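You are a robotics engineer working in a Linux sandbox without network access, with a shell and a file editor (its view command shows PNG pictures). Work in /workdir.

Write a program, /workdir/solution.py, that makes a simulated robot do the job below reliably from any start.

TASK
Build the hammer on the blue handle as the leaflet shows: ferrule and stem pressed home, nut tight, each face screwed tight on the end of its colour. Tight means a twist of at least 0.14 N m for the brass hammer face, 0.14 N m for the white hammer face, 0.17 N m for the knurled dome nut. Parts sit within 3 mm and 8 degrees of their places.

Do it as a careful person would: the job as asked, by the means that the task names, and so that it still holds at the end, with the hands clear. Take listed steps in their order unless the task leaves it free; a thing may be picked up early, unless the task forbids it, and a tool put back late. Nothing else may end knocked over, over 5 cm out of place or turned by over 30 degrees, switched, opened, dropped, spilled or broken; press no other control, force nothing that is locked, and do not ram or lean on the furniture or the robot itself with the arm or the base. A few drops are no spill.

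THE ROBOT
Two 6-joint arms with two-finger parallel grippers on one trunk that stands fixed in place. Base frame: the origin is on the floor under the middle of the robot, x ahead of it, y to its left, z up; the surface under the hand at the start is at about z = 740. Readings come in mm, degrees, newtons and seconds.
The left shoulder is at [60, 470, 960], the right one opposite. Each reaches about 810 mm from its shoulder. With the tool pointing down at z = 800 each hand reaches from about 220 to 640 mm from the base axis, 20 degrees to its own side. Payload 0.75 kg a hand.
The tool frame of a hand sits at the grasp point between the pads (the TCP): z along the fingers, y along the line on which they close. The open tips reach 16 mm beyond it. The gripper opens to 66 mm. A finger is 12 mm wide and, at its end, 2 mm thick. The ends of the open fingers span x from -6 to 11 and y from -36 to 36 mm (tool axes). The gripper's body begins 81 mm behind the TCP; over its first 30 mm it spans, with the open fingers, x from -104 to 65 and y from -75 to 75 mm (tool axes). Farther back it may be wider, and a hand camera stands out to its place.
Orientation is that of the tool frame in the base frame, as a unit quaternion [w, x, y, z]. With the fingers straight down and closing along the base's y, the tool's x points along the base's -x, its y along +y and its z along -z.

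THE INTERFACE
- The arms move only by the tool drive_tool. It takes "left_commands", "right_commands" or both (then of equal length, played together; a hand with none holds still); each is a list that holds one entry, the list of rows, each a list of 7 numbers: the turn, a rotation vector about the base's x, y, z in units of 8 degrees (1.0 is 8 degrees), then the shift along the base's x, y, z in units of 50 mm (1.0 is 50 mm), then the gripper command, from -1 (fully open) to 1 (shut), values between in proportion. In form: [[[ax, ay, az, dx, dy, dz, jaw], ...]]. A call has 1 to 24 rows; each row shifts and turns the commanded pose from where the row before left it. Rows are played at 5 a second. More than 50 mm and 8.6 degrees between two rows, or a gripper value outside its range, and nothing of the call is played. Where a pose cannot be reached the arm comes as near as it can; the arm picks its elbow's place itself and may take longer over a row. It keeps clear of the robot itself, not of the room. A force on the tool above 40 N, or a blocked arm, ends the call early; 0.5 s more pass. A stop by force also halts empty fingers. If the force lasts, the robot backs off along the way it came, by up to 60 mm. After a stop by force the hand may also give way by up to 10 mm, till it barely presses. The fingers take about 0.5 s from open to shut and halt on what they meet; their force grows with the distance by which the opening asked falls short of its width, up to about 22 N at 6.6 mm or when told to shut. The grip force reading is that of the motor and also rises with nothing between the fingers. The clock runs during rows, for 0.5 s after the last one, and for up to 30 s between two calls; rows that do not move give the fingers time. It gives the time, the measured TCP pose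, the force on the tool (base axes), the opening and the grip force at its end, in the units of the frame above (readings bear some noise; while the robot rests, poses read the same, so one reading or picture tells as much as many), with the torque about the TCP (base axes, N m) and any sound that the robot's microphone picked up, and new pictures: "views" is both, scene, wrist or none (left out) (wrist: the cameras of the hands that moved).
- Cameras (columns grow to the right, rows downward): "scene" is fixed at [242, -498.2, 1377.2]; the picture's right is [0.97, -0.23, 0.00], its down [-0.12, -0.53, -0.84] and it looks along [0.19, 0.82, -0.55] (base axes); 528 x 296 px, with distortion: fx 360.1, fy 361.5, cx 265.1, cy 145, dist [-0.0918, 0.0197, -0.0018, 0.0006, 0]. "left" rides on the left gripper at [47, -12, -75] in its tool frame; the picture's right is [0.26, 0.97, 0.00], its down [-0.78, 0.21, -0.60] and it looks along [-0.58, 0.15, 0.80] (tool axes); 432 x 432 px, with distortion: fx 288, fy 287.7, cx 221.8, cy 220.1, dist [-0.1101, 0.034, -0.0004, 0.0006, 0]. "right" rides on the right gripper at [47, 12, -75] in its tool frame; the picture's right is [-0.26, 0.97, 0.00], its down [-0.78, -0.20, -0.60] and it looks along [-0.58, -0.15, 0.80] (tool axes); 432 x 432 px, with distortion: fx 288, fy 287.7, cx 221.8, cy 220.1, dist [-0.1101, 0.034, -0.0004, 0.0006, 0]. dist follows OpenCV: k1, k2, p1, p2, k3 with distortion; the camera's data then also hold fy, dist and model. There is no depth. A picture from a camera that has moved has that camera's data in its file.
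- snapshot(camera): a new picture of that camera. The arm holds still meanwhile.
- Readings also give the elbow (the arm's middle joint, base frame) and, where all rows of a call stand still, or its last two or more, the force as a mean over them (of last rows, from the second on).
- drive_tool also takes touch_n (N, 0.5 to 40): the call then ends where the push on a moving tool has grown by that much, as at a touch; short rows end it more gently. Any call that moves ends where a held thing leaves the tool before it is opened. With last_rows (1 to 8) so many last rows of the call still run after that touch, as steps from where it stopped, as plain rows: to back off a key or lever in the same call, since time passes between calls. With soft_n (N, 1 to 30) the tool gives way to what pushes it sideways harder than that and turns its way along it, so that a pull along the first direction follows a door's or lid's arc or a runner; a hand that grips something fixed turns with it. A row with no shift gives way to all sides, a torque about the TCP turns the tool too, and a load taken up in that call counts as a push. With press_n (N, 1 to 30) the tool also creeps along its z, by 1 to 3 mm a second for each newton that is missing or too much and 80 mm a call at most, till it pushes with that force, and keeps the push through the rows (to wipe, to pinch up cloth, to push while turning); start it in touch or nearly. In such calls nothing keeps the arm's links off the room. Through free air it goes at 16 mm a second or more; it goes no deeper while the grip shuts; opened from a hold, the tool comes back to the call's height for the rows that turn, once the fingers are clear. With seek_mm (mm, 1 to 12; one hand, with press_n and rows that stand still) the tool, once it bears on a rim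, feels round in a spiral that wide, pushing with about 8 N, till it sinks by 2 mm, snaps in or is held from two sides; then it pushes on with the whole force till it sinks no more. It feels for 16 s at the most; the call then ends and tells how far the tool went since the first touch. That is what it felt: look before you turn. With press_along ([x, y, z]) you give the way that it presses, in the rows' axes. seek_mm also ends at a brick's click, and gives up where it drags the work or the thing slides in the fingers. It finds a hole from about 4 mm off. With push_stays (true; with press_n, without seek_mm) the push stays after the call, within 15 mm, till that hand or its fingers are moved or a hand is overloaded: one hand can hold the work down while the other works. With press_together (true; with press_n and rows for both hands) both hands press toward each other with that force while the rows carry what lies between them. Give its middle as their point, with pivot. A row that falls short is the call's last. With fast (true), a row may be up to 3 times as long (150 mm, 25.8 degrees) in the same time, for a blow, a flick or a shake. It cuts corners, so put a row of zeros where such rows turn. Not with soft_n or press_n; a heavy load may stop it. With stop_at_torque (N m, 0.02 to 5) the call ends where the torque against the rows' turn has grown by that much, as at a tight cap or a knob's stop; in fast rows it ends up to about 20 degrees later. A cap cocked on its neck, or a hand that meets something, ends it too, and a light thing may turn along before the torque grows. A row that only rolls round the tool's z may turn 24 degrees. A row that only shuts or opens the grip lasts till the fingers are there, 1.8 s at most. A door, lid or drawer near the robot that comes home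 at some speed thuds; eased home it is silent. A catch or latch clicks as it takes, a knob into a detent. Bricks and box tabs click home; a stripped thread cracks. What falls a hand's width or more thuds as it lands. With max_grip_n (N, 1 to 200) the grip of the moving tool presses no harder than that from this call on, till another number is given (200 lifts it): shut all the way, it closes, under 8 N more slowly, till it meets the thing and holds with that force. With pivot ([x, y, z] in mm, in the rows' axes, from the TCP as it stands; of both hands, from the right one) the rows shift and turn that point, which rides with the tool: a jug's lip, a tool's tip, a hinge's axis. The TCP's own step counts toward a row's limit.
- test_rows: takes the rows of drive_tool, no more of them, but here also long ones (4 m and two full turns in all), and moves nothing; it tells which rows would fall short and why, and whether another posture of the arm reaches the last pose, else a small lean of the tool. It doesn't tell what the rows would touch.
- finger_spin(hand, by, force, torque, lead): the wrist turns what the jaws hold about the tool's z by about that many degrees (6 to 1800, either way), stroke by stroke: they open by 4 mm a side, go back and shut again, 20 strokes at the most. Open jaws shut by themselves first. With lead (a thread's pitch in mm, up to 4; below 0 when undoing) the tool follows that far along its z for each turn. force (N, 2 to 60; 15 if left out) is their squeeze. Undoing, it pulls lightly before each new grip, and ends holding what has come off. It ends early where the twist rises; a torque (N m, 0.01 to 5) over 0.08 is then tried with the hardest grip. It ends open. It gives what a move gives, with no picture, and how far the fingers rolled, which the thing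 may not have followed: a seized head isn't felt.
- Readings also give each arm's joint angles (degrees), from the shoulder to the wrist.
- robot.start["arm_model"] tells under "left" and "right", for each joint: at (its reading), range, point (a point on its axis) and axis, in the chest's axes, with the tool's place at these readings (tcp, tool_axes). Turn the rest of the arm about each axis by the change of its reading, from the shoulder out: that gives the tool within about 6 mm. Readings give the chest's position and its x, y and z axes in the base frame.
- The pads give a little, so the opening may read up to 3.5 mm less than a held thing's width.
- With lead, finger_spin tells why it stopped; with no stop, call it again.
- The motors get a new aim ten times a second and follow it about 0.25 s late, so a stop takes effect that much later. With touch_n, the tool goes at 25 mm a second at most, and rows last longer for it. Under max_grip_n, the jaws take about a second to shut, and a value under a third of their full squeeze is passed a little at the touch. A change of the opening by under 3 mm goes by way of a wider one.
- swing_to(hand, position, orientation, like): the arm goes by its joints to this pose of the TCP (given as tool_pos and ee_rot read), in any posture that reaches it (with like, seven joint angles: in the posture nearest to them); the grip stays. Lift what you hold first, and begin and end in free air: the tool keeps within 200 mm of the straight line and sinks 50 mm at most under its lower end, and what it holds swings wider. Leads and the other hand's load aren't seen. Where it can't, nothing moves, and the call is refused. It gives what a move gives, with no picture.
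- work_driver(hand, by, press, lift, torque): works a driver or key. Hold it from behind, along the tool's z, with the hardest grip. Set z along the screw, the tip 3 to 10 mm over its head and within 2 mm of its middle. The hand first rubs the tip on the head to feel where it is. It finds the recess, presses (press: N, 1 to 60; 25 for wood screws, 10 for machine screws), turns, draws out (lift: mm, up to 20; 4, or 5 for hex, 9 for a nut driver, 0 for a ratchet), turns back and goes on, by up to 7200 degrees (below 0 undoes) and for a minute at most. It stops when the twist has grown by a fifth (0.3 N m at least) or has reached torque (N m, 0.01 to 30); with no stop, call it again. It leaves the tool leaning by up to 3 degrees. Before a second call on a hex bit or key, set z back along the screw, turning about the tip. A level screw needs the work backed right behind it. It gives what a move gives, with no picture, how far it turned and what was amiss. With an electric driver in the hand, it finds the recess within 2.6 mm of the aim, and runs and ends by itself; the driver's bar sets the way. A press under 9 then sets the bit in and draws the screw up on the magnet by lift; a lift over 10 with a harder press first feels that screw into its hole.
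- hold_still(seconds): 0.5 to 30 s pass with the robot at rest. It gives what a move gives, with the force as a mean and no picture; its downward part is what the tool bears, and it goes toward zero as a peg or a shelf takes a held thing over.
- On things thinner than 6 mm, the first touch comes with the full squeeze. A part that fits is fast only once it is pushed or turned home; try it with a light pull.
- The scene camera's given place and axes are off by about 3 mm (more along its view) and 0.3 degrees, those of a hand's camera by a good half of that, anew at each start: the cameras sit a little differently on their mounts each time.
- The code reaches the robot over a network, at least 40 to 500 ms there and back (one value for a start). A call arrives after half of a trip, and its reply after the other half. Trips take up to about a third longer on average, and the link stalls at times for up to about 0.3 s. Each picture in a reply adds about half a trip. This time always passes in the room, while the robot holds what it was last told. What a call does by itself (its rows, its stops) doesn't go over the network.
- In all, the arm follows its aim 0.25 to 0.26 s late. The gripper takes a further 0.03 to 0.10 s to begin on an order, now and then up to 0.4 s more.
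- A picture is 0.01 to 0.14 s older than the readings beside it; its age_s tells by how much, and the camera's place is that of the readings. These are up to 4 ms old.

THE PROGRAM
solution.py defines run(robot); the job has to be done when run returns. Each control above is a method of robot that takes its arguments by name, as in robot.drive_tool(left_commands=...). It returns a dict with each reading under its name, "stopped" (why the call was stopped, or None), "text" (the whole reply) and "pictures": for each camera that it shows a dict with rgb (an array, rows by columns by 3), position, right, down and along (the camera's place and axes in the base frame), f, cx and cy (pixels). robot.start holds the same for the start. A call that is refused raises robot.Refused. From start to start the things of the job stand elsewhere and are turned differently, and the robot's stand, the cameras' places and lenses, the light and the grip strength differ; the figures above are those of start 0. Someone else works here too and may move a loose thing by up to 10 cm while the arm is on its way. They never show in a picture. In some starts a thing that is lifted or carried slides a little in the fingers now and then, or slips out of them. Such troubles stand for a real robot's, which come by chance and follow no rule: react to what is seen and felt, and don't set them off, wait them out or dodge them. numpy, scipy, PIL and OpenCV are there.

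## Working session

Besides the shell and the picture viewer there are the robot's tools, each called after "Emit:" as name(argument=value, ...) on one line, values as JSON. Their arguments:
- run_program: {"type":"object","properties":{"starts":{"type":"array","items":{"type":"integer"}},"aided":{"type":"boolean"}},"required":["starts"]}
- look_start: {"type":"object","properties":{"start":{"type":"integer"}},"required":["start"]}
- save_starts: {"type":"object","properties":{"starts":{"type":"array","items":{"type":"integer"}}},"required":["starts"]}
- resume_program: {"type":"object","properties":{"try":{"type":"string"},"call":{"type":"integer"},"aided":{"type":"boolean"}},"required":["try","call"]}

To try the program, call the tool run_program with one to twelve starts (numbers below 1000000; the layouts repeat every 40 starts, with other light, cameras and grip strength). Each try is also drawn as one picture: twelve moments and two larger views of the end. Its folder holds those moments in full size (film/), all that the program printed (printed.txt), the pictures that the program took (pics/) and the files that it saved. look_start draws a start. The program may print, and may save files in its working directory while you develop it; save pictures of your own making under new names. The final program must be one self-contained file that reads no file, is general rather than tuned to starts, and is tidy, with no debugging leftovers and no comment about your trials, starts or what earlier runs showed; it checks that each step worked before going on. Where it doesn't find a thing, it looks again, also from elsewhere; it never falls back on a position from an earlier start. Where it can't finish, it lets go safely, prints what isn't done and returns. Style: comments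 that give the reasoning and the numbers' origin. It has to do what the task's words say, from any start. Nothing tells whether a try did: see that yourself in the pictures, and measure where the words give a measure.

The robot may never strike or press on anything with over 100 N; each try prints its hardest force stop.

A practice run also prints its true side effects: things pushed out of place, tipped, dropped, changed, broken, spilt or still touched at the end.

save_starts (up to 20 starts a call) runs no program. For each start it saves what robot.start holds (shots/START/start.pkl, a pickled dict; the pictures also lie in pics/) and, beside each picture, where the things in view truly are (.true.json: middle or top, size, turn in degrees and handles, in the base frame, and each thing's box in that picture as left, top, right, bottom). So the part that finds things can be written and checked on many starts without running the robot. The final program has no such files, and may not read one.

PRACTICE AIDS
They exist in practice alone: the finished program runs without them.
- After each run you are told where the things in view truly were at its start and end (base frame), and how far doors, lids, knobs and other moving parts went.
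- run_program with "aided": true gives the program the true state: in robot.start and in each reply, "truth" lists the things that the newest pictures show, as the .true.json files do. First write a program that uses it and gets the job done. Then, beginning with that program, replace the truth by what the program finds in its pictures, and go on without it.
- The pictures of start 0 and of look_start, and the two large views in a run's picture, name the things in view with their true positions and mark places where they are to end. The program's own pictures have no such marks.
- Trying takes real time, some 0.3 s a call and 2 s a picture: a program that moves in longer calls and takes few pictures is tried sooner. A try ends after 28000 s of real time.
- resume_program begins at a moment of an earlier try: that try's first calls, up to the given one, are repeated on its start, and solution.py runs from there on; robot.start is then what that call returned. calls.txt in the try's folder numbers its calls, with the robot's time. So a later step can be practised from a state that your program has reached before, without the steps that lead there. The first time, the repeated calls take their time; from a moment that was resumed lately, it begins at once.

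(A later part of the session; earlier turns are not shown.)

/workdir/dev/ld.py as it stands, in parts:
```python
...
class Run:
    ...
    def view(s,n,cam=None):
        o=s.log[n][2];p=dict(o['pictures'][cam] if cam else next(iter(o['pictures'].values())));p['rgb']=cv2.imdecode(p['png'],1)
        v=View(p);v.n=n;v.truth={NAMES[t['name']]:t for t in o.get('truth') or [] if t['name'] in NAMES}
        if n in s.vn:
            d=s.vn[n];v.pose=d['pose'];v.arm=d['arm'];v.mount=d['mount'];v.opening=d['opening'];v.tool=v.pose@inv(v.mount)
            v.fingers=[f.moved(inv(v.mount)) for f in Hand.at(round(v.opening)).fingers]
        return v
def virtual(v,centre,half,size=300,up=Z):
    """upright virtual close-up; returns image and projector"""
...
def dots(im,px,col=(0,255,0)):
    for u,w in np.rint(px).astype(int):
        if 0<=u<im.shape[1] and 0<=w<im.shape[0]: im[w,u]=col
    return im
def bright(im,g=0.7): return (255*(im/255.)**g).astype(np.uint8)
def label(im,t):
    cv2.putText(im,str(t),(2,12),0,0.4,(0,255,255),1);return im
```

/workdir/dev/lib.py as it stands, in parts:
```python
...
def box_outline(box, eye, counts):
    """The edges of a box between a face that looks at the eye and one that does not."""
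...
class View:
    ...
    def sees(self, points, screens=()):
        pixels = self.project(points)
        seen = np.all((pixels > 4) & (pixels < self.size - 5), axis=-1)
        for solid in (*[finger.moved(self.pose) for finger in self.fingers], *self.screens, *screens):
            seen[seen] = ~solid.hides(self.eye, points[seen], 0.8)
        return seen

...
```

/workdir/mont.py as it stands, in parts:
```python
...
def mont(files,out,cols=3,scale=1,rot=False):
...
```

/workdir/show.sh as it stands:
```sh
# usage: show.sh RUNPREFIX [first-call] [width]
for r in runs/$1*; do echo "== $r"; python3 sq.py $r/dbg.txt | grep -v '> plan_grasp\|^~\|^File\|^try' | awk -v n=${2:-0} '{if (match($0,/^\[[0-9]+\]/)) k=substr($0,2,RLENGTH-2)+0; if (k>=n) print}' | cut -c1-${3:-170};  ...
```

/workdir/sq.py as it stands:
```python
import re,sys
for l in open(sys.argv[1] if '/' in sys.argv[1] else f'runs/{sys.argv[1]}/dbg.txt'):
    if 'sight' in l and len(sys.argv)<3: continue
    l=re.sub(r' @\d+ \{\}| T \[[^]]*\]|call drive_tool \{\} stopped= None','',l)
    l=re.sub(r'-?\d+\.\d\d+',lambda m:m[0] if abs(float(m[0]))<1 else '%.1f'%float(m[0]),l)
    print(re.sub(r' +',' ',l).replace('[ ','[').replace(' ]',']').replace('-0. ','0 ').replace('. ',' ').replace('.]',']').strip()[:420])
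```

```bash
cd /workdir && bash show.sh 026 29
```

```text
== runs/026_start13
[32] seen ferrule [-0.77 0.31 -1.1 -0.04 0.01 -0] 0.599324554519617
[32] > take left ferrule t 87
[38] inhand left at [4.3 0.16 10.2] pitch 0.7 w 26.3 112 0.87 centre [-82.8 -1.9 49.0] tilt 0.3 TRUTH ferrule [-82 -2 49] tilt 0 yaw -64.0
[38] > bring left t 96
[40] inhand left at [4.2 0.19 10.5] pitch 0.3 w 26.3 112 0.91 centre [1.8 0.65 178.8] tilt 0.3 TRUTH ferrule [2 1 178] tilt 0 yaw -64.0
[44] > pass_ledge left t 105
[46] > press_home left t 108
[50] > release left t 116
[53] TRUTH ferrule [0 1 147] tilt 0 yaw -67.0 TRUTH handle [0 0 79] tilt 0 yaw -92.0
[53] < plan_grasp 0.5 left pitch 10 open 28
[56] seen stem [-0.06 0.3 -0.75 -0.04 -0.14 -0] 0.8426459164734756
[56] > take left stem t 126
[62] inhand left at [3.4 0.27 10.6] pitch 9.0 w 8.6 128 0.74 centre [-24.9 194.9 97.8] tilt 1.2 TRUTH stem [-25 195 98] tilt 1 yaw 119.0
[62] > bring left t 138
[64] inhand left at [2.6 0.42 10.8] pitch 9.4 w 8.6 127 0.7 centre [-2.2 -0.19 225.5] tilt 0.4 TRUTH stem [0 0 226] tilt 1 yaw -1.0
[65] > pass_ledge left t 146
[68] heard: snap
[68] > press_home left t 151
[70] > release left t 155
[73] TRUTH stem [0 0 175] tilt 0 yaw -1.0 TRUTH handle [0 0 79] tilt 0 yaw -92.0
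[73] < plan_grasp 0.6 left pitch 10 open 41
[76] seen sleeve [0.13 -0.06 0.2 0.01 0 -0] 0.6992899483569481
[76] > take left sleeve t 166
[86] inhand left at [2.7 0.11 6.1] pitch 9.9 w 16.2 88 0.83 centre [61.7 119.9 60.1] tilt 0.7 TRUTH sleeve [62 119 60] tilt 1 yaw 168.0
[86] > bring left t 180
[88] inhand left at [2.9 0.14 6.1] pitch 10.4 w 16.2 87 0.82 centre [-2.1 -0.22 267.5] tilt 1.1 TRUTH sleeve [-2 0 267] tilt 1 yaw 177.0
[90] > pass_ledge left t 188
[91] > pass_ledge left t 190
[96] > release left t 200
[99] TRUTH sleeve [1 0 174] tilt 0 yaw 178.0 TRUTH handle [0 0 79] tilt 0 yaw -92.0
[99] < plan_grasp 3.9 right pitch 10 open 46
[103] seen head [-0.72 -0.85 -1.5 0.07 0.02 -0.2] 0.7481932864329822
[103] > take right head t 213
[114] Traceback (most recent call last):
for p in cell.parts[:4]: slide_on(cell,p);dbg(tr(p.name),tr('handle'))
arm = fetch(cell, part)
arm = holder_of(cell, part) or pick(cell, part)
take(arm, part, part.pose @ inv(grip))
dbg('>',name,*[x.name for x in a if hasattr(x,'name')],'t %.0f'%next(o['time_s'] for _,_,o in LOG.log[::-1] if 'time_s' in o));r=f(*a,**k)
raise Trouble(f"the {arm.name} hand {found} the {part.name}")
<run_path>.Trouble: the right hand shut to 45 mm on the head

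== runs/026_start17
[31] seen ferrule [0.03 0.1 -0.44 0 -0.04 -0] 0.59994114684176
[31] > take left ferrule t 76
[43] inhand left at [3.4 0.18 11.5] pitch 10.3 w 26.3 105 0.89 centre [54.1 119.1 46.3] tilt 1.0 TRUTH ferrule [54 119 46] tilt 1 yaw 36.0
[43] > bring left t 90
[45] inhand left at [3.3 0.2 11.7] pitch 9.9 w 26.3 105 0.91 centre [-4.2 0.26 178.9] tilt 0.4 TRUTH ferrule [-3 0 179] tilt 1 yaw 66.0
[49] > pass_ledge left t 100
[51] heard: snap
[51] > press_home left t 103
[53] > release left t 107
[56] TRUTH ferrule [0 0 147] tilt 0 yaw 66.0 TRUTH handle [0 0 79] tilt 0 yaw -90.0
[56] < plan_grasp 1.0 left pitch 20 open 28
[59] seen stem [-0.27 0.54 0.36 -0.04 -0.12 0] 0.7911132418664605
[59] > take left stem t 117
[69] inhand left at [3.1 0.14 11.4] pitch 20.0 w 8.5 129 0.88 centre [-133.8 148.7 98.8] tilt 0.2 TRUTH stem [-133 148 98] tilt 0 yaw -91.0
[69] > bring left t 132
[71] inhand left at [3.8 0.15 13.3] pitch 20.0 w 8.5 130 0.82 centre [-0.94 1.3 221.7] tilt 0.3 TRUTH stem [0 1 220] tilt 0 yaw 163.0
[75] > pass_ledge left t 142
[78] heard: snap
[78] > press_home left t 147
[80] > release left t 151
[83] TRUTH stem [0 1 175] tilt 0 yaw 162.0 TRUTH handle [0 1 79] tilt 0 yaw -90.0
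[83] < plan_grasp 1.1 left pitch 20 open 41
[86] seen sleeve [-0.31 0.96 0.25 -0.06 -0.02 0] 0.854971711197896
[86] > take left sleeve t 162
[97] inhand left at [3.8 0.1 8.8] pitch 20.6 w 16.6 98 0.82 centre [-31.1 222.4 62.5] tilt 0.4 TRUTH sleeve [-31 221 62] tilt 0 yaw 47.0
[97] > bring left t 176
[99] inhand left at [4.2 0.16 8.6] pitch 19.5 w 16.6 100 0.84 centre [0.22 -0.05 266.0] tilt 1.0 TRUTH sleeve [1 0 265] tilt 1 yaw -71.0
[102] > pass_ledge left t 186
[108] > pass_ledge left t 200
[113] > release left t 210
[116] TRUTH sleeve [0 1 174] tilt 0 yaw -71.0 TRUTH handle [0 1 79] tilt 0 yaw -90.0
[116] < plan_grasp 5.1 right pitch 20 open 46
[120] seen head [-0.52 -0.53 -1.9 -0.01 -0.01 1.1] 0.7365302542231823
[120] > take right head t 223
[131] inhand right at [2.3 -0.55 6.9] pitch 20.0 w 27.8 266 0.73 centre [36.2 -137.9 52.9] tilt 1.1 TRUTH head [37 -137 54] tilt 89 yaw -147.0
[131] > put_down right t 237
[133] inhand right at [0.45 -0.19 9.6] pitch 20.7 w 27.8 266 0.72 centre [-104.1 -139.9 53.9] tilt 0.9 TRUTH head [-105 -139 56] tilt 93 yaw 166.0
[135] > release right t 245
[137] < plan_grasp 2.2 left pitch 30 open 46
[142] seen head [3.5 -1.1 -1.7 0.05 0.03 0.91] 0.7014804787453068
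[142] > take left head t 261
[153] inhand left at [2.4 0.39 6.8] pitch 29.3 w 27.8 221 0.75 centre [-104.1 -133.1 44.0] tilt 0.8 TRUTH head [-103 -133 45] tilt 91 yaw 120.0
[153] > bring left t 275
[157] inhand left at [2.3 0.31 7.0] pitch 30.4 w 27.8 222 0.77 centre [3.9 1.7 261.9] tilt 2.0 TRUTH head [5 1 263] tilt 91 yaw 48.0
[159] > pass_ledge left t 291
[160] > pass_ledge left t 293
[164] > release left t 299
[167] TRUTH head [1 0 204] tilt 90 yaw 128.0 TRUTH handle [0 0 79] tilt 0 yaw -90.0
[167] checkpoint 167
[167] < plan_grasp 1.3 left pitch 20 open 42
[171] seen nut [0.42 -0.32 0.6 0 -0.02 0] 0.8075780774514143
[171] > take left nut t 312
[183] inhand left at [3.5 0.11 12.3] pitch 19.6 w 22.6 60 0.84 centre [-87.8 -41.6 52.5] tilt 0.7 TRUTH nut [-88 -41 52] tilt 0 yaw 44.0
[183] > bring left t 326
[184] call drive_tool {} stopped= stopped in row 8 (left hand): the held thing left the tool; the commanded pose is now the measured one stopped in row 8 (left hand): the
[184] Traceback (most recent call last):
a=fetch(cell,cell.parts[4]);cell.park(a.other);bring(a);st(a);checkpoint(cell)
dbg('>',name,*[x.name for x in a if hasattr(x,'name')],'t %.0f'%next(o['time_s'] for _,_,o in LOG.log[::-1] if 'time_s' in o));r=f(*a,**k)
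arm.travel(seat @ shift((part.ledges[0] + HOVER) * Z) @ inv(arm.grip))
self.follow(self.route(goal), rest=4)
reply = self.play(commands, rest, **options)
raise Trouble(reply["stopped"])
<run_path>.Trouble: stopped in row 8 (left hand): the held thing left the tool; the commanded pose is now the measured one
```

```bash
cd /workdir && rm -f v/*; cat > t.py <<'E'
from dev.ld import *
ims=[]
for rn,ns in (('026_start13',[103]),('026_start17',[120,131,133,142,153])):
    r=Run(rn)
    for n in ns:
        v=r.view(n)
        if not v.sees(np.array([[42,-135,5.]]))[0]: continue
        im,pr=virtual(v,np.array([42,-135,10]),45,450);im=bright(im)
        p=np.concatenate([box_outline(b,v.eye,(14,14,6))[0] for b in [((22,62),(-147,-123),(0,8))]])
        ims.append(label(dots(im,pr(p),(0,0,255)),n))
r=Run('012_start0')
for n in r.notes:
    if n['kind']=='close' and n['name']=='head':
        for k in n['views'][:4]:
            v=r.view(k);im,pr=virtual(v,np.array([42,-135,10]),45,450);im=bright(im);ims.append(label(dots(im,pr(box_outline(((22,62),(-147,-123),(0,8)),v.eye,(14,14,6))[0]),(0,0,255)),k))
mont(ims,'v/a.png',4,1,0)
E
python3 t.py
```

```text
Traceback (most recent call last):
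  File "/workdir/t.py", line 14, in <module>
    for k in n['views'][:4]:
             ~^^^^^^^^^
KeyError: 'views'
```

View /workdir/v/a.png

```text
The path /workdir/v/a.png does not exist. Please provide a valid path.
```

```bash
cd /workdir && ls && wc -l src/*.py dev/*.py
```

```text
build.py
dev
mont.py
pics
runs
shots
show.sh
solution.py
sq.py
src
start0
t.py
v
   147 src/a_geometry.py
   238 src/b_shapes.py
   228 src/c_vision.py
    84 src/d_linkage.py
   309 src/e_arm.py
    65 src/f_parts.py
    49 src/g_cell.py
   189 src/i_handling.py
    59 src/j_mounting.py
    35 dev/ba.py
    24 dev/e1.py
    42 dev/e2.py
    13 dev/e3.py
    40 dev/em.py
    29 dev/fake.py
    30 dev/fing.py
    77 dev/harness.py
    80 dev/kin.py
    35 dev/ld.py
  1384 dev/lib.py
    12 dev/plantest.py
   108 dev/scene.py
    19 dev/t.py
    30 dev/t2.py
    24 dev/tight.py
    45 dev/vis.py
    53 dev/x1.py
    18 dev/x2.py
    16 dev/x3.py
    14 dev/x4.py
    16 dev/x5.py
    14 dev/x6.py
     6 dev/x7.py
    47 dev/xc.py
  3579 total
```

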